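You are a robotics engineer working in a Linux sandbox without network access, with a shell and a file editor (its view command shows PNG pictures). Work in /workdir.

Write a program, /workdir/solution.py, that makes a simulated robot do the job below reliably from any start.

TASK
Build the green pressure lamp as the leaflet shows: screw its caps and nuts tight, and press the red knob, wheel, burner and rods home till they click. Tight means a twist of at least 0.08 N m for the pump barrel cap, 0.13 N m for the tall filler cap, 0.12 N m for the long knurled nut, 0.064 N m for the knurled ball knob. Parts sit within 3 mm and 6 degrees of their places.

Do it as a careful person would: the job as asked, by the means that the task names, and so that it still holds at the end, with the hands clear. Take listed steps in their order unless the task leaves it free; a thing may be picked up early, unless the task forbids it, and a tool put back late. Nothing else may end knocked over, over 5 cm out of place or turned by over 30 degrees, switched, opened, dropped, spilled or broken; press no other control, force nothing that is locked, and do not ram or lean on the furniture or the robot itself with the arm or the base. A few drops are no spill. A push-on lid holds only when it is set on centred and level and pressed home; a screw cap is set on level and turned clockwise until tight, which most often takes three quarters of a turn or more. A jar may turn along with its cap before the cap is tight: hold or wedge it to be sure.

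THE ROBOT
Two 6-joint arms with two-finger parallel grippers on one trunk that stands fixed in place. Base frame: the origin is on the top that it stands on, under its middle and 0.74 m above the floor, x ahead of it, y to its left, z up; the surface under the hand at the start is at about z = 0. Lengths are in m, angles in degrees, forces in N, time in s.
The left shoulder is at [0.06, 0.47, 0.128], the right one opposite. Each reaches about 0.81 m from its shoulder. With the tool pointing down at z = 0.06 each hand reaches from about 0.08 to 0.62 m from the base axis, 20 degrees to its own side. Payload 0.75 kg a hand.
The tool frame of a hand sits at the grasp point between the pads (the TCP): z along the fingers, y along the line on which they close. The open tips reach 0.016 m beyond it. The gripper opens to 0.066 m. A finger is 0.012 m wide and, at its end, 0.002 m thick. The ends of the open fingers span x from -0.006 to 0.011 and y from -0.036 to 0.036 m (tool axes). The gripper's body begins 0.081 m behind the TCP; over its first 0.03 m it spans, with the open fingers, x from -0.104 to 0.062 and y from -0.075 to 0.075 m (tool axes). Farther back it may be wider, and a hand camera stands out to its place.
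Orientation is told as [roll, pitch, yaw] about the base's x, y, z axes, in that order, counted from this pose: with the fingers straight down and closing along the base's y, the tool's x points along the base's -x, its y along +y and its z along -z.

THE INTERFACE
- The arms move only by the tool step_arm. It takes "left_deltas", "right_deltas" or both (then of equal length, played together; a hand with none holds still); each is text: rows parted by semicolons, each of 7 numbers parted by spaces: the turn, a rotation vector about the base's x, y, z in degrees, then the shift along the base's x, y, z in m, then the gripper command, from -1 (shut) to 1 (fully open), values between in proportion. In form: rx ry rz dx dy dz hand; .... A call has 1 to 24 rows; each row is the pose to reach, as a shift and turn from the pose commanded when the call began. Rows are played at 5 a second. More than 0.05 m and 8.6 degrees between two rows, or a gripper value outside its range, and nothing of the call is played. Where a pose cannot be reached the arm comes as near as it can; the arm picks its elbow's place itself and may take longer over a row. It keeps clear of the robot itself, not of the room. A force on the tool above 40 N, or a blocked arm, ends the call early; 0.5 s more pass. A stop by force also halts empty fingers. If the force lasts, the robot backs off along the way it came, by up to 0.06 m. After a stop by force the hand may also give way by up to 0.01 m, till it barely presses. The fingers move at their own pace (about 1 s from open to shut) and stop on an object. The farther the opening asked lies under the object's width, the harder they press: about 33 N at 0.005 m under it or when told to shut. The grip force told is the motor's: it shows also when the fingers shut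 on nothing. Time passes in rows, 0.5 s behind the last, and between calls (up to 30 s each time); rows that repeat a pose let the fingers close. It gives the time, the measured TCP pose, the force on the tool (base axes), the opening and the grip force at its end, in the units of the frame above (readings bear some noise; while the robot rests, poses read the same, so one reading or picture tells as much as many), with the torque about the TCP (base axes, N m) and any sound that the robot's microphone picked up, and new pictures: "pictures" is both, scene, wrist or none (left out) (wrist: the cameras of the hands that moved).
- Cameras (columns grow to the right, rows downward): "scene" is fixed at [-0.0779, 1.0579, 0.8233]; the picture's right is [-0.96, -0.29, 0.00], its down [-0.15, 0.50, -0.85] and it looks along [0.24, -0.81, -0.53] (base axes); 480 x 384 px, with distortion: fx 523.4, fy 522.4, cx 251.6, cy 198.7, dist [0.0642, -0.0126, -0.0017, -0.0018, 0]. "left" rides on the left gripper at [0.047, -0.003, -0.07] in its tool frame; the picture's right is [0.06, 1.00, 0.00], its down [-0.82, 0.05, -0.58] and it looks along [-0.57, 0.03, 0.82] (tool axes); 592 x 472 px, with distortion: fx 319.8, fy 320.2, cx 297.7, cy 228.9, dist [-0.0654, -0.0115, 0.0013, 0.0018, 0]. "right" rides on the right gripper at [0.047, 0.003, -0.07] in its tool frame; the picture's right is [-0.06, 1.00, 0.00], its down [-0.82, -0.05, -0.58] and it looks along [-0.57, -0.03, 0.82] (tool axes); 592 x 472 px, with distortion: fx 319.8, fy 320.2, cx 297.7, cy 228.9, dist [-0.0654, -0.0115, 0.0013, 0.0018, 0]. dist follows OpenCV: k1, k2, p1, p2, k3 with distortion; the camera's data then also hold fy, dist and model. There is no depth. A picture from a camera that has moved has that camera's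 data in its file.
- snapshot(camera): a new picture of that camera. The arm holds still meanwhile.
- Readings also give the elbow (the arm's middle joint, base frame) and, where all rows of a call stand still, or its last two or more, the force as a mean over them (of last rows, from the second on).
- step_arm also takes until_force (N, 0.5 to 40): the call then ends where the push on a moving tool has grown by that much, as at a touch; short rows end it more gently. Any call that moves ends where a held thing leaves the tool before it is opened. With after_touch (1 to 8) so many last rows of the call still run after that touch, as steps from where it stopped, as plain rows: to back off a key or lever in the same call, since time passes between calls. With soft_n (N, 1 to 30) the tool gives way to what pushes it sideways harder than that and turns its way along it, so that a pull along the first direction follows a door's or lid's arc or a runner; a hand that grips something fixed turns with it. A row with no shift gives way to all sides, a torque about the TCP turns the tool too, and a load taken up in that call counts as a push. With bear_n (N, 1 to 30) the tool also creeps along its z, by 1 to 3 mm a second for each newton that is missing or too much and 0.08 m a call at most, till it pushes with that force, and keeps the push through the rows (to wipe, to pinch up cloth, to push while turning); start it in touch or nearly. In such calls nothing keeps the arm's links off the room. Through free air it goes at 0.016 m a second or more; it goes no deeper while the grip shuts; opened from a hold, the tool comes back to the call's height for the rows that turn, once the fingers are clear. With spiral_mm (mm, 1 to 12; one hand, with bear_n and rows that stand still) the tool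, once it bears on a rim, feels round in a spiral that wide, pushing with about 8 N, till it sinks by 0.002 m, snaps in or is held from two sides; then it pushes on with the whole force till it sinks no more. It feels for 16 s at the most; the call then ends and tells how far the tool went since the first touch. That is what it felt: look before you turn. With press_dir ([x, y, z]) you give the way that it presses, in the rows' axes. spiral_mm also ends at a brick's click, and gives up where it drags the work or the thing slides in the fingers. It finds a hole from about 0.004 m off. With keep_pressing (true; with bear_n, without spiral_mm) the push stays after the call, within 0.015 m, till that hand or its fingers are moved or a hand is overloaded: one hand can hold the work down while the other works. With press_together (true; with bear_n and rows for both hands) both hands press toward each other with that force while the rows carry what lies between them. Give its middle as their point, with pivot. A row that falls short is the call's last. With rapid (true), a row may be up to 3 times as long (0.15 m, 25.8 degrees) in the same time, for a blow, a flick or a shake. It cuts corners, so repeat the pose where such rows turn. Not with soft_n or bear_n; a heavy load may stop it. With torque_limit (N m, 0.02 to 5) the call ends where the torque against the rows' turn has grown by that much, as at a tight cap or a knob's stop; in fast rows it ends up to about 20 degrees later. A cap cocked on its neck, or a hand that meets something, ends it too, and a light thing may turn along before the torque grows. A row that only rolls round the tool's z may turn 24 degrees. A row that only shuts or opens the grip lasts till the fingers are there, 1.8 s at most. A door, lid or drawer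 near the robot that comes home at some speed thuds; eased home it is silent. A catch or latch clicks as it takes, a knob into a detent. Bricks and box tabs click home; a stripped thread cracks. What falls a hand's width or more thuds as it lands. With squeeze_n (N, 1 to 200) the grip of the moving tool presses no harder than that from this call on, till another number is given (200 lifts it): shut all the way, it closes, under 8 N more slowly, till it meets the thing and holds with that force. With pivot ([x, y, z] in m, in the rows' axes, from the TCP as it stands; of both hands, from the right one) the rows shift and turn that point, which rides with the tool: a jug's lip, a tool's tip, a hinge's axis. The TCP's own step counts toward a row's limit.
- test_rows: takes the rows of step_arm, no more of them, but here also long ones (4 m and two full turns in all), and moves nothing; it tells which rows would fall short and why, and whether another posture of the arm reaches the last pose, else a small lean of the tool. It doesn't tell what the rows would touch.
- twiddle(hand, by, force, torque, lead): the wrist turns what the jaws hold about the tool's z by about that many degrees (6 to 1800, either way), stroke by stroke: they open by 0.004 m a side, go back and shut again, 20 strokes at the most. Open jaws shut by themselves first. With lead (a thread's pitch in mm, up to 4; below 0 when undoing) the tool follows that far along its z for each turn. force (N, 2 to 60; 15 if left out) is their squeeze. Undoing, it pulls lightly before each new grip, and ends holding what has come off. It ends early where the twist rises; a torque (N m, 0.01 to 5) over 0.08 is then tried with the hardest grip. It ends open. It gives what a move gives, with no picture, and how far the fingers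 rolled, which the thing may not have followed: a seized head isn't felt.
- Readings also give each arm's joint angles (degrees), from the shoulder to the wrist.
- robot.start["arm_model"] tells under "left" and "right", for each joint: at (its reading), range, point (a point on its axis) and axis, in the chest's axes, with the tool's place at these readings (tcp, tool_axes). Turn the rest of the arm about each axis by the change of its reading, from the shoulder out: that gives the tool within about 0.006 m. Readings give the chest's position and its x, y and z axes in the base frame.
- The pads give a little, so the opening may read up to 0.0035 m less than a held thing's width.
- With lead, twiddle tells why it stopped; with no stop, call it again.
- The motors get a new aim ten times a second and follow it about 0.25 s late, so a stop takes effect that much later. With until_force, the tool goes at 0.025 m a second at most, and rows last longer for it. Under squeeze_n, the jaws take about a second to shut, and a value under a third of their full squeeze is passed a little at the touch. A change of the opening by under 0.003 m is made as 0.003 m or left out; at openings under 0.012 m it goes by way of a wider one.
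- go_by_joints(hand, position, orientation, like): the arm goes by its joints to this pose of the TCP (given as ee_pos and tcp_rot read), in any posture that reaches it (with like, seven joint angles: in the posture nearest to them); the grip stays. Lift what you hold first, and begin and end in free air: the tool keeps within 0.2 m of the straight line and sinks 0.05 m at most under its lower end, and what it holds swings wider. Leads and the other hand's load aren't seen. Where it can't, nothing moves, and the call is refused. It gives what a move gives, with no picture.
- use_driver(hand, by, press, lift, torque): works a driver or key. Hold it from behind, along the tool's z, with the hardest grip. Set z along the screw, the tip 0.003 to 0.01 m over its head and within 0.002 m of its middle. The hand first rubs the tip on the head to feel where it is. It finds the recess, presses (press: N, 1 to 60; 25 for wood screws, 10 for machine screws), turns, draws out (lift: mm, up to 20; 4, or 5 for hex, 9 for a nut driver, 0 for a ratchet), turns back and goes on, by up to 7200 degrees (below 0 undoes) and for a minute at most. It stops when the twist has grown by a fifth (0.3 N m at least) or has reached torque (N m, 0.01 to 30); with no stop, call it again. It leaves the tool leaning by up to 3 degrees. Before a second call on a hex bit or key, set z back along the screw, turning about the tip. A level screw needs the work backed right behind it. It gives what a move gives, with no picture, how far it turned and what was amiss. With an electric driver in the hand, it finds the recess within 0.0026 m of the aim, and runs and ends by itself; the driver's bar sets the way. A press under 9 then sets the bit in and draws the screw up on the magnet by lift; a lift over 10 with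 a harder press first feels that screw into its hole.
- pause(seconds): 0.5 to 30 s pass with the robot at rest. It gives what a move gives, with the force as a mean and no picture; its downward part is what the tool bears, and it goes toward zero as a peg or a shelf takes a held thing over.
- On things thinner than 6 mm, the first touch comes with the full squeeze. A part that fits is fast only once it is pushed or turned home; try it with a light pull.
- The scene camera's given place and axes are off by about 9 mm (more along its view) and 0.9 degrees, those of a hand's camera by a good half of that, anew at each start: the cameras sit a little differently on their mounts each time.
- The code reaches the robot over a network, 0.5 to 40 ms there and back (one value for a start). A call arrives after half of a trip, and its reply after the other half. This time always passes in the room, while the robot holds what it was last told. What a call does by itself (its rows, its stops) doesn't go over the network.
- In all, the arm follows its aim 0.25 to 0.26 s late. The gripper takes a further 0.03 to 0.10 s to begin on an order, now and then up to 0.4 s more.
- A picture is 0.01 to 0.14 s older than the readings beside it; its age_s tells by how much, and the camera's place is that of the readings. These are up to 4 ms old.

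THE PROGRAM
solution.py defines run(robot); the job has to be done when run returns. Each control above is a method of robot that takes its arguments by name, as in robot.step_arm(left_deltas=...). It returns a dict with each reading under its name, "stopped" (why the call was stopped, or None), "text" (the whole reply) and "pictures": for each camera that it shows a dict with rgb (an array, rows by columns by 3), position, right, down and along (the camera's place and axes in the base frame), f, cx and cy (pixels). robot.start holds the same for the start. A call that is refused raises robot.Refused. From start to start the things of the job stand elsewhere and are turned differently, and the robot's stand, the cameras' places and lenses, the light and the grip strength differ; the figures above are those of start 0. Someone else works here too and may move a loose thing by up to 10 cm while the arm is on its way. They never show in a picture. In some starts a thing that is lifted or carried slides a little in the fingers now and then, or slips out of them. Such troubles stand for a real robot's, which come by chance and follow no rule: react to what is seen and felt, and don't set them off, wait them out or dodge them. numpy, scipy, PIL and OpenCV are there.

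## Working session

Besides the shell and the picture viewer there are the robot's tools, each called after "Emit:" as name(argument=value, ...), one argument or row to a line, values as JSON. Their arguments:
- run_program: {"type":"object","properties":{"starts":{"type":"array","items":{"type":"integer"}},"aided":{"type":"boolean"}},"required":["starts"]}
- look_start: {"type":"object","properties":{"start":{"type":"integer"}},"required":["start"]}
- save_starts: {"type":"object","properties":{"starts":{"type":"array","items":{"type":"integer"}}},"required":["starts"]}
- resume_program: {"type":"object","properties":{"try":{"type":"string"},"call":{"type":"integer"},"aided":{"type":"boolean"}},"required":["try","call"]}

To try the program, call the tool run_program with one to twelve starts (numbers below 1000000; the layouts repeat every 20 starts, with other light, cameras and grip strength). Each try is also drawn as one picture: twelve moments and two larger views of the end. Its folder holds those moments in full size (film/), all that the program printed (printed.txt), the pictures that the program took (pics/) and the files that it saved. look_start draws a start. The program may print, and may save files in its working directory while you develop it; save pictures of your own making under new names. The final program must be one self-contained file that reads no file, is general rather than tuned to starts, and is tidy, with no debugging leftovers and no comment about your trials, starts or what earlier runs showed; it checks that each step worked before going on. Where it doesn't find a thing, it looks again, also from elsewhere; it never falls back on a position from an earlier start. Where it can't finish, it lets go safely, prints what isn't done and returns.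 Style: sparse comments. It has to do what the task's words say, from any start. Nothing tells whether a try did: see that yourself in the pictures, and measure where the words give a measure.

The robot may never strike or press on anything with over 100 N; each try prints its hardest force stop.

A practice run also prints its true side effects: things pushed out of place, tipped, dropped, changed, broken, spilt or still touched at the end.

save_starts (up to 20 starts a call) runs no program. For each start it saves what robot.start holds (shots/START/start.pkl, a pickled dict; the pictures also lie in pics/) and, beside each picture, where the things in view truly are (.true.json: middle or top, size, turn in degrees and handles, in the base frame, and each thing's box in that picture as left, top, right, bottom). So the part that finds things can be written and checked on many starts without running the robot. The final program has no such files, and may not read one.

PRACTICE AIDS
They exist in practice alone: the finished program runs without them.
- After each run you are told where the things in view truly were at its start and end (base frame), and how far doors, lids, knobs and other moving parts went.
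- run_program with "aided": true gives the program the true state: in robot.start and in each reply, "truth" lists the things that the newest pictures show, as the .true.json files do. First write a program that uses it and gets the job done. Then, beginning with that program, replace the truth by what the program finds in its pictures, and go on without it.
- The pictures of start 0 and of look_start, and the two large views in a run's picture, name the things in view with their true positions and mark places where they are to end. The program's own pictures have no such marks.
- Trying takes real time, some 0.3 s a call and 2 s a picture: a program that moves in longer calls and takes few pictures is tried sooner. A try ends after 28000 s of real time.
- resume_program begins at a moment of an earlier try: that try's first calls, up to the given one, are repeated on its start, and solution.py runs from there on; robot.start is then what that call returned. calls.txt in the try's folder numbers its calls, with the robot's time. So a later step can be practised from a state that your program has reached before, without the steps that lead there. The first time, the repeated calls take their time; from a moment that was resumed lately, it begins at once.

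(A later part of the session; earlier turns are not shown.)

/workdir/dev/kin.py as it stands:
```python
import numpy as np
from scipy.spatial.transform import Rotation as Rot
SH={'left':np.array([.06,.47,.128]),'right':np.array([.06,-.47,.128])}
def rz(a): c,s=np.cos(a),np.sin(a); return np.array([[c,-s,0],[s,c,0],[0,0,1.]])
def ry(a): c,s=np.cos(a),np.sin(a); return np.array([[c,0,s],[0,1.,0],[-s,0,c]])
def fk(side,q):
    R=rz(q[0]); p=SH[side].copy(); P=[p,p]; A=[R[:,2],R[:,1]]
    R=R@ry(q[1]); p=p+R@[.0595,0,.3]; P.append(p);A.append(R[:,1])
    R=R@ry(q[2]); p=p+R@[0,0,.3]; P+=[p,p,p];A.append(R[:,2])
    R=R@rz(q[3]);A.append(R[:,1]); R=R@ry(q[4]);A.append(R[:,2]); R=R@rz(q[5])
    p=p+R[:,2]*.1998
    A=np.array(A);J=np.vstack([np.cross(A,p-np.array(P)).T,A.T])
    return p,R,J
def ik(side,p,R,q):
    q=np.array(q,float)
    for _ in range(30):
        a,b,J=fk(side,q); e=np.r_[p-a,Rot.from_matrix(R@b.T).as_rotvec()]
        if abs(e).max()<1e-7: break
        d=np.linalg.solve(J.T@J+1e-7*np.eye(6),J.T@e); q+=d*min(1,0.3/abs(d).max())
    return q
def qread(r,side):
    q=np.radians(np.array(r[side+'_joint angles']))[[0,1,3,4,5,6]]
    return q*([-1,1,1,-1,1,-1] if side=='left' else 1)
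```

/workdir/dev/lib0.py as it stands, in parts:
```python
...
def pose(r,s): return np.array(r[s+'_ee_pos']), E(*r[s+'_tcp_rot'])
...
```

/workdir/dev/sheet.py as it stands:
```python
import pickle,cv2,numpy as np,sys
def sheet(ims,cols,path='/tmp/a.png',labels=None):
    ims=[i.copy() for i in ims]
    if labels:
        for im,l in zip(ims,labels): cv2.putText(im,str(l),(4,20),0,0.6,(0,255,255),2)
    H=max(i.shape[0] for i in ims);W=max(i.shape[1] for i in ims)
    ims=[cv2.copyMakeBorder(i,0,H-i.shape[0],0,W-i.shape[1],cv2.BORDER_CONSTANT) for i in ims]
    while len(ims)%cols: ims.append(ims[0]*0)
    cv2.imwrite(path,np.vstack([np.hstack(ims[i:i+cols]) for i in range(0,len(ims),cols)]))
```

```bash
cd /workdir/dev; cat > /tmp/an.py <<'E'
import sys; sys.path.insert(0,'/workdir/dev')
from kin import *
from lib0 import pose
import pickle
np.set_printoptions(precision=1,suppress=True,linewidth=200,sign=' ')
L=pickle.load(open(sys.argv[1],'rb'))
p0=None
for i,r in enumerate(L):
    s=r['side']
    if i<2: continue
    q=qread(r,s);p,R=pose(r,s);q=ik(s,p,R,q);a,b,J=fk(s,q)
    qc=ik(s,*r['cmd'],q)
    if p0 is None: p0=r['cmd'][0];q0=qc
    print(r['tag'],((r['cmd'][0]-p0)*1e3).round().astype(int),(p-p0)*1e3,'qc',(np.degrees(qc-q0)*100).round().astype(int)[[0,1,2,4]],'q',(np.degrees(q-q0)*100).round().astype(int)[[0,1,2,4]],r[s+'_force'][2])
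E
python3 /tmp/an.py $(ls -d ../runs/006*)/log.pkl | tr -s ' '
```

```text
arrive [ 0 0 0] [-3.6 -5.7 -1.8] qc [ 0 0 0 0] q [-16 -86 166 -9] -2.1
wait [ 0 0 0] [-3.2 -4.6 -1.9] qc [ 0 0 0 0] q [-13 -70 143 -12] -1.6
wait [ 0 0 0] [-3.1 -4.4 -1.8] qc [ 0 0 0 0] q [-13 -72 145 -21] -1.6
wait [ 0 0 0] [-3.1 -4.2 -1.8] qc [ 0 0 0 0] q [-11 -69 140 -20] -3.0
wait [ 0 0 0] [-2.9 -4.3 -2. ] qc [ 0 0 0 0] q [-14 -68 142 -23] -1.5
wait [ 0 0 0] [-2.9 -4.1 -1.9] qc [ 0 0 0 0] q [ -9 -65 136 -20] -1.0
s3+1 [ 1 0 0] [-2.5 -3.4 -2.5] qc [-11 11 -17 6] q [ -8 -47 120 -22] -1.9
s3+1 [ 2 0 0] [-1.8 -2.4 -2.2] qc [-21 22 -34 12] q [ -9 -30 87 -17] -2.5
s3+1 [ 3 0 0] [-1.4 -1.5 -1.9] qc [-32 33 -51 18] q [ -8 -24 73 -28] -3.2
s3+1 [ 4 0 0] [ 0.2 -1.4 -1.2] qc [-42 45 -68 24] q [-29 -6 32 -5] -1.9
s3+1 [ 5 0 0] [ 2.4 -2.3 -1.9] qc [-53 56 -86 30] q [-58 11 19 1] -2.5
s3+1 [ 6 0 0] [ 2.9 -2.4 -1.8] qc [ -63 67 -103 36] q [-64 15 12 5] -3.4
s3+1 [ 7 0 0] [ 4.4 -2.2 -1.5] qc [ -74 79 -121 42] q [-78 28 -14 8] -3.0
s3+1 [ 8 0 0] [ 5.1 -2.4 -1.2] qc [ -84 90 -138 48] q [-87 32 -25 16] -3.6
s3+1 [ 9 0 0] [ 6.8 -2.4 -1.8] qc [ -95 101 -156 55] q [-105 59 -56 29] -4.3
s3-1 [ 8 0 0] [ 7. -2.4 -1.6] qc [ -84 90 -138 48] q [-107 61 -63 34] -2.2
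s3-1 [ 7 0 0] [ 7. -2.3 -1.6] qc [ -74 79 -121 42] q [-106 63 -66 35] -2.1
s3-1 [ 6 0 0] [ 6.7 -2.2 -1.7] qc [ -63 67 -103 36] q [-102 61 -62 32] 1.6
s3-1 [ 5 0 0] [ 6.6 -2.2 -1.9] qc [-53 56 -86 30] q [-101 61 -56 28] 2.5
s3-1 [ 4 0 0] [ 4.5 -2.1 -3.4] qc [-42 45 -68 24] q [-78 63 -31 30] 2.7
s3-1 [ 3 0 0] [ 3.2 -1.7 -4. ] qc [-32 33 -51 18] q [-61 64 -21 29] 1.8
s3-1 [ 2 0 0] [ 2.9 -1.8 -4.2] qc [-21 22 -34 12] q [-59 59 -9 22] 3.4
s3-1 [ 1 0 0] [ 1.9 -1.2 -4.7] qc [-11 11 -17 6] q [-44 66 -11 26] 2.0
s3-1 [ 0 0 0] [ 0.7 -1.1 -5.4] qc [ 0 0 0 0] q [-31 63 7 21] 3.4
s3-1 [-1 0 0] [-0.2 -1.7 -7.2] qc [ 11 -11 17 -6] q [-25 68 35 19] 2.2
s3-1 [-2 0 0] [-1.5 -1.5 -7.7] qc [ 21 -22 34 -12] q [-10 65 49 17] 2.2
s3-1 [-3 0 0] [-1.7 -1.6 -7.8] qc [ 32 -33 50 -17] q [-8 61 57 13] 2.7
s3-1 [-4 0 0] [-2.4 -1.2 -7.9] qc [ 43 -44 67 -23] q [ 2 61 59 11] 1.7
s3-1 [-5 0 0] [-3.6 -1.4 -9.7] qc [ 54 -55 83 -29] q [14 62 92 -3] 1.8
s3+1 [-4 0 0] [ -3.8 -1.6 -10. ] qc [ 43 -44 67 -23] q [ 10 57 105 -11] 2.1
s3+1 [-3 0 0] [ -3.9 -1.7 -10. ] qc [ 32 -33 50 -17] q [ 10 54 110 -13] 0.1
s3+1 [-2 0 0] [-3.9 -1.7 -9.9] qc [ 21 -22 34 -12] q [ 10 54 108 -11] 0.0
s3+1 [-1 0 0] [-3.6 -1.8 -9.8] qc [ 11 -11 17 -6] q [ 7 55 104 -8] -2.3
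s3+1 [ 0 0 0] [-3.1 -1.9 -9.4] qc [ 0 0 0 0] q [ 0 51 103 -13] -4.4
s4+1 [ 0 1 0] [-1.8 -0.6 -7.3] qc [ 7 18 -28 10] q [ -1 55 56 -10] -3.5
s4+1 [ 0 2 0] [-1.7 -0.5 -7. ] qc [ 13 36 -55 19] q [-1 57 47 -3] -2.3
s4+1 [ 0 3 0] [-1.7 -0.4 -6.9] qc [ 20 54 -83 29] q [-1 59 42 0] -2.6
s4+1 [ 0 4 0] [-1.2 0.6 -5.2] qc [ 26 72 -111 39] q [ 0 58 12 2] -3.8
s4+1 [ 0 5 0] [-1.4 1.1 -4.8] qc [ 32 90 -139 49] q [ 5 56 6 -1] -3.1
s4+1 [ 0 6 0] [-1.1 2.2 -3.2] qc [ 39 109 -167 58] q [ 9 62 -34 13] -2.7
s4+1 [ 0 7 0] [-0.9 3. -2.2] qc [ 45 127 -196 69] q [ 12 70 -65 26] -3.1
s4+1 [ 0 8 0] [-0.3 4.6 -2.1] qc [ 52 146 -224 79] q [ 16 98 -111 33] -3.5
s4+1 [ 0 9 0] [-0.9 5.9 -1.5] qc [ 58 164 -253 89] q [ 31 114 -147 54] -3.1
s4-1 [ 0 8 0] [-0.9 6. -1.4] qc [ 52 146 -224 79] q [ 31 116 -152 56] -0.4
s4-1 [ 0 7 0] [-0.9 6. -1.5] qc [ 45 127 -196 69] q [ 31 116 -150 55] 2.1
s4-1 [ 0 6 0] [-1.4 5.6 -2.4] qc [ 39 109 -167 58] q [ 34 112 -126 45] 2.5
s4-1 [ 0 5 0] [-1.4 4.3 -4.1] qc [ 32 90 -139 49] q [ 26 120 -106 57] 3.0
s4-1 [ 0 4 0] [-1.9 3.2 -6.3] qc [ 26 72 -111 39] q [ 20 121 -64 45] 3.0
s4-1 [ 0 3 0] [-2.2 2.3 -8.1] qc [ 20 54 -83 29] q [ 18 119 -27 29] 2.6
s4-1 [ 0 2 0] [-2.4 1.6 -9. ] qc [ 13 36 -55 19] q [ 16 113 -1 19] 2.0
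s4-1 [ 0 1 0] [ -2.7 0.8 -10. ] qc [ 7 18 -28 10] q [ 14 112 21 19] 1.7
s4-1 [ 0 0 0] [ -2.6 -0.1 -12.1] qc [ 0 0 0 0] q [ 7 116 56 0] 2.1
s4-1 [ 0 -1 0] [ -2.6 -0.2 -12.2] qc [ -7 -18 27 -9] q [ 7 114 60 -3] 2.7
s4-1 [ 0 -2 0] [ -2.2 -0.7 -12.6] qc [-13 -36 55 -19] q [ -1 118 62 1] 2.2
s4-1 [ 0 -3 0] [ -2.3 -2. -14. ] qc [-20 -54 82 -28] q [ -8 111 100 -10] 1.3
s4-1 [ 0 -4 0] [ -2.1 -3.2 -15.2] qc [-26 -71 109 -37] q [-18 102 137 -28] 2.2
s4-1 [ 0 -5 0] [ -2.1 -3.3 -15.2] qc [-33 -89 136 -47] q [-18 100 140 -29] 1.6
s4+1 [ 0 -4 0] [ -2.1 -3.4 -15.1] qc [-26 -71 109 -37] q [-19 98 141 -28] 1.0
s4+1 [ 0 -3 0] [ -2.1 -3.5 -15. ] qc [-20 -54 82 -28] q [-20 96 142 -27] 0.8
s4+1 [ 0 -2 0] [ -2.1 -3.5 -14.8] qc [-13 -36 55 -19] q [-20 96 139 -23] -0.5
s4+1 [ 0 -1 0] [ -2.2 -3.3 -14.6] qc [ -7 -18 27 -9] q [-17 90 143 -32] -3.1
s4+1 [ 0 0 0] [ -1.8 -2.5 -13.6] qc [ 0 0 0 0] q [-17 100 110 -18] -3.4
s5+1 [ 0 0 1] [ -1.6 -2. -11.6] qc [ 0 -1 -17 18] q [-16 92 83 -3] -3.5
s5+1 [ 0 0 2] [ -1.6 -1.9 -11.3] qc [ 0 -3 -34 37] q [-15 86 86 -11] -2.8
s5+1 [ 0 0 3] [ -1.4 -2.1 -10. ] qc [ 0 -4 -51 55] q [-18 89 56 26] -4.4
s5+1 [ 0 0 4] [-1.5 -1.8 -8.9] qc [ 0 -5 -69 74] q [-16 84 43 34] -3.3
s5+1 [ 0 0 5] [-1.1 -1.4 -7.5] qc [ 0 -6 -86 92] q [-17 86 13 52] -4.3
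s5+1 [ 0 0 6] [-1.2 -1.4 -5.9] qc [ 0 -7 -104 111] q [-16 82 -11 81] -3.9
s5+1 [ 0 0 7] [-0.9 -1.4 -5.2] qc [ 0 -8 -122 130] q [-19 84 -28 96] -3.6
s5+1 [ 0 0 8] [-1.1 -1.5 -4.6] qc [ 0 -9 -139 148] q [-18 79 -32 104] -3.6
s5+1 [ 0 0 9] [-1.1 -1.4 -4.3] qc [ 0 -10 -157 167] q [-17 80 -40 111] -4.2
s5-1 [ 0 0 8] [-1.1 -1.1 -3.8] qc [ 0 -9 -139 148] q [-15 85 -57 123] -2.9
s5-1 [ 0 0 7] [-1.1 -1. -3.6] qc [ 0 -8 -122 130] q [-15 79 -51 114] -0.2
s5-1 [ 0 0 6] [-1.1 -1. -3.6] qc [ 0 -7 -104 111] q [-15 79 -51 114] 0.8
s5-1 [ 0 0 5] [-0.7 -0.4 -3.6] qc [ 0 -6 -86 92] q [-15 80 -53 94] 3.1
s5-1 [ 0 0 4] [-0.6 -0.1 -3.7] qc [ 0 -5 -69 74] q [-15 79 -50 82] 2.4
s5-1 [ 0 0 3] [-0.8 -0.4 -5. ] qc [ 0 -4 -51 55] q [-14 81 -27 68] 2.3
s5-1 [ 0 0 2] [-0.9 -0.4 -6.1] qc [ 0 -3 -34 37] q [-13 74 4 33] 2.9
s5-1 [ 0 0 1] [-0.9 -0.3 -6.3] qc [ 0 -1 -17 18] q [-13 76 4 31] 1.8
s5-1 [ 0 0 0] [-0.9 -0.4 -6.9] qc [ 0 0 0 0] q [-13 75 17 19] 2.6
s5-1 [ 0 0 -1] [-0.8 -0.5 -7.6] qc [ 0 1 17 -18] q [-15 76 30 6] 4.1
s5-1 [ 0 0 -2] [-1. -0.7 -8.9] qc [ 0 3 34 -37] q [-14 73 60 -21] 2.7
s5-1 [ 0 0 -3] [ -1.1 -0.7 -10. ] qc [ 0 4 51 -55] q [-13 74 79 -42] 3.5
s5-1 [ 0 0 -4] [ -1. -0.8 -11.2] qc [ 0 6 67 -73] q [-15 75 100 -64] 2.9
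s5-1 [ 0 0 -5] [ -1.1 -0.8 -11.6] qc [ 0 8 84 -92] q [-14 75 108 -71] 2.7
s5+1 [ 0 0 -4] [ -1.1 -0.9 -11.7] qc [ 0 6 67 -73] q [-15 73 112 -74] 1.3
s5+1 [ 0 0 -3] [ -1.2 -0.9 -11.7] qc [ 0 4 51 -55] q [-14 72 114 -75] 1.8
s5+1 [ 0 0 -2] [ -1.2 -1. -11.7] qc [ 0 3 34 -37] q [-14 71 117 -76] -1.4
s5+1 [ 0 0 -1] [ -1.7 -1.4 -11.7] qc [ 0 1 17 -18] q [-11 65 125 -69] -2.0
s5+1 [ 0 0 0] [ -1.8 -1.5 -11.5] qc [ 0 0 0 0] q [-11 69 115 -53] -2.8
s0+1 [ 0 0 0] [ -1.6 -1.5 -11.3] qc [-11 -31 48 -59] q [-26 65 119 -60] -0.7
s0+1 [ 0 0 0] [ -0.9 -0.6 -11.2] qc [ -23 -62 95 -118] q [-24 66 114 -88] 1.4
s0+1 [ 0 0 0] [ -0.6 0.3 -13.7] qc [ -35 -93 143 -177] q [ -39 62 168 -176] 1.6
s0+1 [ 0 0 0] [ -0.9 0.1 -16.5] qc [ -46 -124 190 -236] q [ -54 63 221 -228] 2.3
s0+1 [ 0 0 0] [ -1.3 0.5 -16.7] qc [ -58 -154 237 -295] q [ -57 31 274 -298] 2.0
s0-1 [ 0 0 0] [ -1. 0.2 -16.6] qc [ -46 -124 190 -236] q [ -62 29 275 -297] -1.1
s0-1 [ 0 0 0] [ -0.5 -1.6 -16.4] qc [ -35 -93 143 -177] q [ -66 30 270 -254] -4.5
s0-1 [ 0 0 0] [ -0.3 -1.8 -13.3] qc [ -23 -62 95 -118] q [ -61 21 224 -200] -3.8
s0-1 [ 0 0 0] [-0.2 -1.5 -8.5] qc [-11 -31 48 -59] q [-46 31 116 -84] -3.7
s0-1 [ 0 0 0] [-0.3 -2.1 -6.3] qc [ 0 0 0 0] q [-45 22 87 -37] -3.5
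s0-1 [ 0 0 0] [-1. -1.9 -3.9] qc [ 11 31 -48 59] q [-18 28 33 31] -2.9
s0-1 [ 0 0 0] [-0.9 -1.9 -3.6] qc [ 23 63 -96 118] q [-19 28 26 37] -3.3
s0-1 [ 0 0 0] [-1.6 -2. -1.2] qc [ 34 95 -144 178] q [ -3 37 -32 116] -2.8
s2+1 [ 0 0 0] [-1.4 -2.8 -1.9] qc [ 34 94 -144 177] q [ -6 47 -35 138] -3.3
s2+1 [ 0 0 0] [-0.9 -2.6 -1.7] qc [ 35 94 -143 176] q [ 13 55 -50 144] -2.6
s2+1 [ 0 0 0] [-1.1 -2.7 -1.6] qc [ 35 93 -142 175] q [ 10 58 -57 157] -2.6
s2+1 [ 0 0 0] [-1.1 -2.6 -2. ] qc [ 36 93 -141 174] q [ 11 60 -53 151] -2.5
s2+1 [ 0 0 0] [-1.1 -2.3 -2. ] qc [ 36 92 -140 173] q [ 15 73 -72 167] -2.7
s2-1 [ 0 0 0] [-0.9 -2.1 -1.7] qc [ 36 93 -141 174] q [ 14 78 -86 175] 1.1
s2-1 [ 0 0 0] [-0.9 -2.1 -1.8] qc [ 35 93 -142 175] q [ 17 78 -84 173] 0.9
s2-1 [ 0 0 0] [-2.4 -1.3 -2.1] qc [ 35 94 -143 176] q [ 21 78 -78 170] 1.7
s2-1 [ 0 0 0] [-1.4 -0.9 -2.3] qc [ 34 94 -144 177] q [ 20 82 -80 147] -0.4
s2-1 [ 0 0 0] [-1.5 -0.9 -2.2] qc [ 34 95 -144 178] q [ 21 80 -80 149] -1.7
s2-1 [ 0 0 0] [-1.6 -0.8 -2.2] qc [ 33 95 -145 179] q [ 18 89 -93 164] -0.9
s2-1 [ 0 0 0] [-1.4 -0.6 -2.3] qc [ 33 96 -146 180] q [ 21 87 -89 151] 2.9
s2-1 [ 0 0 0] [-1.4 -0.6 -2.4] qc [ 33 96 -147 181] q [ 20 88 -87 150] 0.8
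longwait [ 0 0 0] [-1.5 -0.8 -2.5] qc [ 33 96 -147 181] q [ 20 90 -90 159] 0.3
longwait [ 0 0 0] [-1.5 -0.9 -2.6] qc [ 33 96 -147 181] q [ 15 89 -85 156] 1.0
longwait [ 0 0 0] [-1.4 -0.9 -2.7] qc [ 33 96 -147 181] q [ 14 98 -97 169] -1.4
```

```bash
cd /workdir/dev; sed -n 17,22p ../runs/005_start11/printed.txt | cut -c1-200; python3 -c "
from sheet import *
import re
for st in (11,0,14):
  L=pickle.load(open(f'../runs/005_start{st}/log.pkl','rb'))
  for i,r in enumerate(L):
    for l in r['text'].split('\n'):
        if not re.match(r'(clock|left_|right_|chest|left joints allow|right joints allow)',l): print(st,i,l)
  if st==11: A=L
  if st==0: B=L
g=lambda L,i,x,y:cv2.resize(L[i]['pictures'][L[i]['side']]['rgb'][::-1,::-1,::-1][y:y+120,x:x+160],None,fx=4,fy=4,interpolation=cv2.INTER_NEAREST)
sheet([g(A,15,340,270),g(A,10,180,130),g(B,20,120,180),g(L,10,180,130)],2)
"
```

```text
15 r right pos [0.2153, -0.2032, 0.1811] [0.1, -10.4, 0.3] err [-2.1 -3.2  0.5] [ 0.1 -0.2  0.3] F [-0.4, -6.4, -3.7] op 0.066 None 43.4 w3.0 []
16 r right pos [0.2963, -0.3023, 0.1577] [0.8, -25.4, 89.9] err [-3.7 -1.7  1.2] [0.2 0.7 0.2] F [-5.1, -1.5, -2.0] op 0.066 None 46.6 w4.6 []
17 r right pos [0.3724, -0.2648, 0.1934] [1.2, -11.0, 139.3] err [-1.7 -2.6 -1.4] [-0.4  1.4 -0.5] F [-7.5, -4.6, -3.0] op 0.066 None 48.7 w3.9 []
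18 r right pos [0.2177, -0.2621, 0.1525] [-1.2, -27.8, 37.4] err [16.6 -5.   0.7] [-2.2  1.4  6.8] F [-1.0, -2.1, 0.2] op 0.066 stopped in row 15 (right hand): the arm was blocked (upper arm on someth
19 r right pos [0.2507, -0.3314, 0.1151] [2.7, -3.6, 6.8] err [13.1 -1.4  2.9] [2.6 1.8 7. ] F [-4.5, -2.5, -2.2] op 0.066 None 54.0 w3.3 []
20 r right pos [0.2483, -0.3694, 0.0957] [0.8, -17.6, 37.0] err [16.7  0.1  2.1] [-0.8  2.6  7.3] F [6.1, 2.5, 1.8] op 0.066 None 55.7 w3.2 []
11 18 the right upper arm leant on something, up to 36 N
11 18 stops so far: 1
11 18 stopped in row 15 (right hand): the arm was blocked (upper arm on something outside); the commanded pose is now the measured one
11 19 the right upper arm leant on something, up to 8 N
11 19 stops so far: 1
11 20 stops so far: 1
11 21 stops so far: 1
11 22 stops so far: 1
11 23 stops so far: 1
11 24 stops so far: 1
11 25 stops so far: 1
11 26 stops so far: 1
11 27 stops so far: 1
11 28 stops so far: 1
11 29 stops so far: 1
11 30 stops so far: 1
11 31 stops so far: 1
11 32 stops so far: 1
11 33 stops so far: 1
11 34 stops so far: 1
11 35 stops so far: 1
11 36 stops so far: 1
11 37 stops so far: 1
11 38 stops so far: 1
11 39 stops so far: 1
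11 40 stops so far: 1
11 41 stops so far: 1
11 42 stops so far: 1
11 43 stops so far: 1
11 44 stops so far: 1
11 45 stops so far: 1
11 46 stops so far: 1
11 47 stops so far: 1
11 48 stops so far: 1
11 49 stops so far: 1
11 50 stops so far: 1
11 51 stops so far: 1
11 52 stops so far: 1
11 53 stops so far: 1
0 18 the right upper arm leant on something, up to 64 N
0 18 hardest press of base, trunk or arm so far: 62 N
0 18 stops so far: 1
0 18 stopped in row 14 (right hand): the arm was blocked (upper arm on something outside); the commanded pose is now the measured one
0 19 the right upper arm leant on something, up to 7 N
0 19 hardest press of base, trunk or arm so far: 62 N
0 19 stops so far: 1
0 20 hardest press of base, trunk or arm so far: 62 N
0 20 stops so far: 1
0 21 hardest press of base, trunk or arm so far: 62 N
0 21 stops so far: 1
0 22 hardest press of base, trunk or arm so far: 62 N
0 22 stops so far: 1
0 23 hardest press of base, trunk or arm so far: 62 N
0 23 stops so far: 1
0 24 hardest press of base, trunk or arm so far: 62 N
0 24 stops so far: 1
0 25 hardest press of base, trunk or arm so far: 62 N
0 25 stops so far: 1
0 26 hardest press of base, trunk or arm so far: 62 N
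0 26 stops so far: 1
0 27 hardest press of base, trunk or arm so far: 62 N
0 27 stops so far: 1
0 28 hardest press of base, trunk or arm so far: 62 N
0 28 stops so far: 1
0 29 hardest press of base, trunk or arm so far: 62 N
0 29 stops so far: 1
0 30 hardest press of base, trunk or arm so far: 62 N
0 30 stops so far: 1
0 31 hardest press of base, trunk or arm so far: 62 N
0 31 stops so far: 1
0 32 hardest press of base, trunk or arm so far: 62 N
0 32 stops so far: 1
0 33 hardest press of base, trunk or arm so far: 62 N
0 33 stops so far: 1
0 34 hardest press of base, trunk or arm so far: 62 N
0 34 stops so far: 1
0 35 hardest press of base, trunk or arm so far: 62 N
0 35 stops so far: 1
0 36 hardest press of base, trunk or arm so far: 62 N
0 36 stops so far: 1
0 37 hardest press of base, trunk or arm so far: 62 N
0 37 stops so far: 1
0 38 hardest press of base, trunk or arm so far: 62 N
0 38 stops so far: 1
0 39 hardest press of base, trunk or arm so far: 62 N
0 39 stops so far: 1
0 40 hardest press of base, trunk or arm so far: 62 N
0 40 stops so far: 1
0 41 hardest press of base, trunk or arm so far: 62 N
0 41 stops so far: 1
0 42 hardest press of base, trunk or arm so far: 62 N
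0 42 stops so far: 1
0 43 hardest press of base, trunk or arm so far: 62 N
0 43 stops so far: 1
0 44 hardest press of base, trunk or arm so far: 62 N
0 44 stops so far: 1
0 45 hardest press of base, trunk or arm so far: 62 N
0 45 stops so far: 1
0 46 hardest press of base, trunk or arm so far: 62 N
0 46 stops so far: 1
0 47 hardest press of base, trunk or arm so far: 62 N
0 47 stops so far: 1
0 48 hardest press of base, trunk or arm so far: 62 N
0 48 stops so far: 1
0 49 hardest press of base, trunk or arm so far: 62 N
0 49 stops so far: 1
0 50 hardest press of base, trunk or arm so far: 62 N
0 50 stops so far: 1
0 51 hardest press of base, trunk or arm so far: 62 N
0 51 stops so far: 1
0 52 hardest press of base, trunk or arm so far: 62 N
0 52 stops so far: 1
0 53 hardest press of base, trunk or arm so far: 62 N
0 53 stops so far: 1
```

View /tmp/a.png

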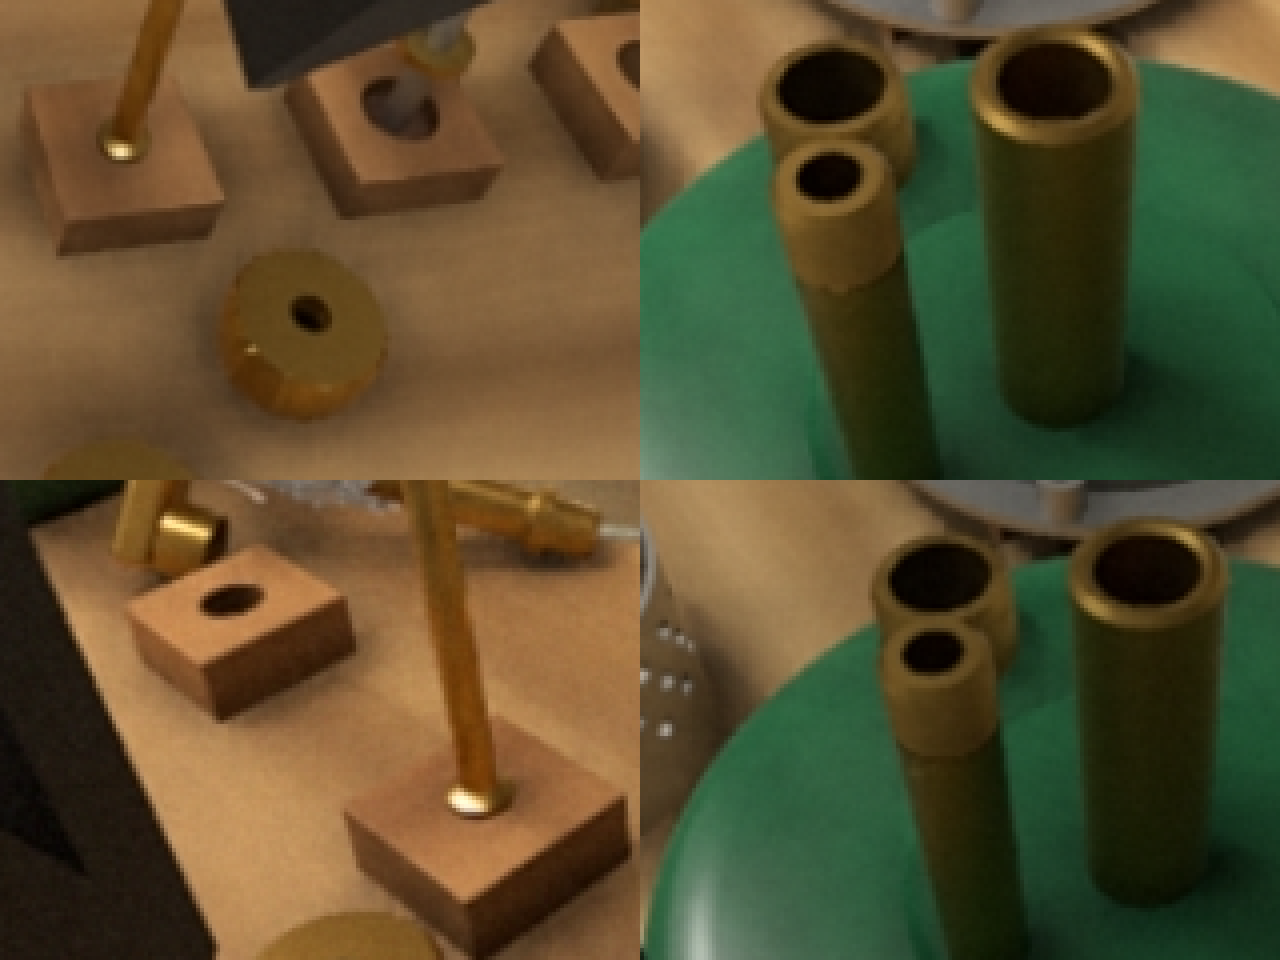

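```bash
cd /workdir/dev
cat > /tmp/tri.py <<'E'
import pickle,numpy as np,cv2
np.set_printoptions(precision=1,suppress=True)
C,X=pickle.load(open('/workdir/dev/sfm11.pkl','rb'))
def ray(i,x,y):
    c=C[i];x,y=cv2.undistortPoints(np.array([[[591-x,471-y]]],float),c['K'],c['D'])[0,0]
    d=c['Rs']@[x,y,1];return c['ts'],d/np.linalg.norm(d)
def tri(*o):
    rs=[ray(*k) for k in o]
    A=sum(np.eye(3)-np.outer(d,d) for o,d in rs);b=sum((np.eye(3)-np.outer(d,d))@o for o,d in rs);x=np.linalg.solve(A,b)
    return x,max(np.linalg.norm(np.cross(x-o,d)) for o,d in rs)
P={'ctube':[(7,275,194),(10,283,149),(12,271,159)],'stube':[(7,242,211),(10,228,174),(12,244,175)],'filler':[(7,237,188),(10,228,150),(12,197,213)],'pump':[(7,324,286),(10,357,297),(12,366,256)],'valve':[(7,214,269),(10,187,268),(12,220,284)],
'btip':[(3,297,151),(15,245,135),(14,268,125)],'gtip':[(15,387,240),(14,358,319),(20,184,118),(2,324,140)],'fcap':[(3,269,330),(15,370,401),(14,239,403)],'plate':[(3,221,61),(7,267,134),(42,315,249),(44,314,235)],
'plate2':[(7,249,141),(42,315,295),(44,333,266)],'sblock':[(3,428,404),(20,415,312),(15,505,287)],'ptip':[(20,295,185),(14,424,438)],'peg':[(7,293,456),(15,207,429),(14,181,306),(3,216,261)],
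'bosA':[(42,223,312),(44,257,294),(7,258,157)],'bosB':[(42,246,178),(44,227,196)],'bosC':[(42,386,182),(44,351,179)],'cornerNR':[(2,322,349),(1,382,267)],'cornerFR':[(3,524,346),(20,497,248)],'bblock':[(15,263,316),(14,285,290),(12,535,389)],'ball':[(14,93,322),(2,145,150),(1,98,320)]}
Q={k:tri(*v) for k,v in P.items()}
A=np.array([Q[k][0] for k in('btip','gtip','fcap','plate','ptip')]);B=np.array([[.3,-.2,.173],[.3,-.285,.098],[.225,-.262,.033],[.42,.145,.025],[.3,-.345,.078]])
a,b=A-A.mean(0),B-B.mean(0);u,s,vt=np.linalg.svd(b.T@a);R=u@np.diag([1,1,np.linalg.det(u@vt)])@vt;sc=s.sum()/(a**2).sum()
f=lambda x:sc*(x-A.mean(0))@R.T+B.mean(0)
print(sc)
for k,(x,e) in Q.items():print(k,f(x)*1e3,round(e*1e3,1))
for c in C: c['ts']=f(c['ts']);c['Rs']=R@c['Rs']
pickle.dump(C,open('/workdir/dev/cams11.pkl','wb'))
X=f(X);print(np.percentile(X[(X[:,1]<-0.55)&(X[:,2]>0.05),1],[10,50,90]) if ((X[:,1]<-0.55)&(X[:,2]>0.05)).any() else '')
def onz(i,x,y,z):
    o,d=ray(i,x,y);return (o+d*(z-o[2])/d[2])*1e3
print('wall',onz(1,530,200,0),onz(1,548,300,0),onz(2,560,420,0),onz(15,500,118,0),onz(15,300,112,0))
print('rodblocks',[onz(9,x,y,0.026) for x,y in((319,75),(352,64),(365,83),(390,70))],'corner',onz(46,108,263,.012),onz(9,330,40,.012))
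print('cleats',onz(7,291,362,.02),onz(9,213,345,.02),onz(9,393,315,.02),onz(12,152,325,.02),onz(12,365,394,.02))
E
python3 /tmp/tri.py
```

```text
1.0068370203201966
ctube [305.4 -30.3 135.9] 0.6
stube [279.5 -29.7 136. ] 0.9
filler [307.6  29.4  89.5] 0.9
pump [308.  -87.6  87.4] 0.6
valve [250.2 -30.5  92. ] 1.2
btip [ 303.2 -198.5  170.7] 0.9
gtip [ 302.6 -284.3   96.5] 2.5
fcap [ 229.1 -262.2   31.7] 0.3
plate [418.3 145.8  26.3] 1.0
plate2 [389.8 145.8  26.7] 0.3
sblock [ 304.8 -405.    30. ] 0.5
ptip [ 291.9 -347.8   81.8] 4.3
peg [ 228.3 -161.    17. ] 0.7
bosA [415.  186.4 -26.9] 22.0
bosB [460.8 188.7  36.2] 0.1
bosC [461.5 103.8  36.4] 0.4
cornerNR [ 188.7 -441.4   10.6] 1.9
cornerFR [ 470.5 -451.6  -32.6] 3.9
bblock [ 307.2 -201.3   21.8] 1.5
ball [ 161.  -130.7   15.7] 0.9

wall [ 255.6 -676.6    0. ] [ 119.7 -666.7    0. ] [ 356.2 -677.7   -0. ] [ 751.6 -714.7    0. ] [ 795.6 -295.7    0. ]
rodblocks [array([217.5, 289.6,  26. ]), array([252.7, 339.1,  26. ]), array([285.6, 294.9,  26. ]), array([310.4, 345.2,  26. ])] corner [500.3 375.3  12. ] [185.3 432.2  12. ]
cleats [ 268.2 -105.    20. ] [ 276.9 -105.5   20. ] [403.8 -24.2  20. ] [258.8  44.8  20. ] [ 268.9 -105.4   20. ]
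```

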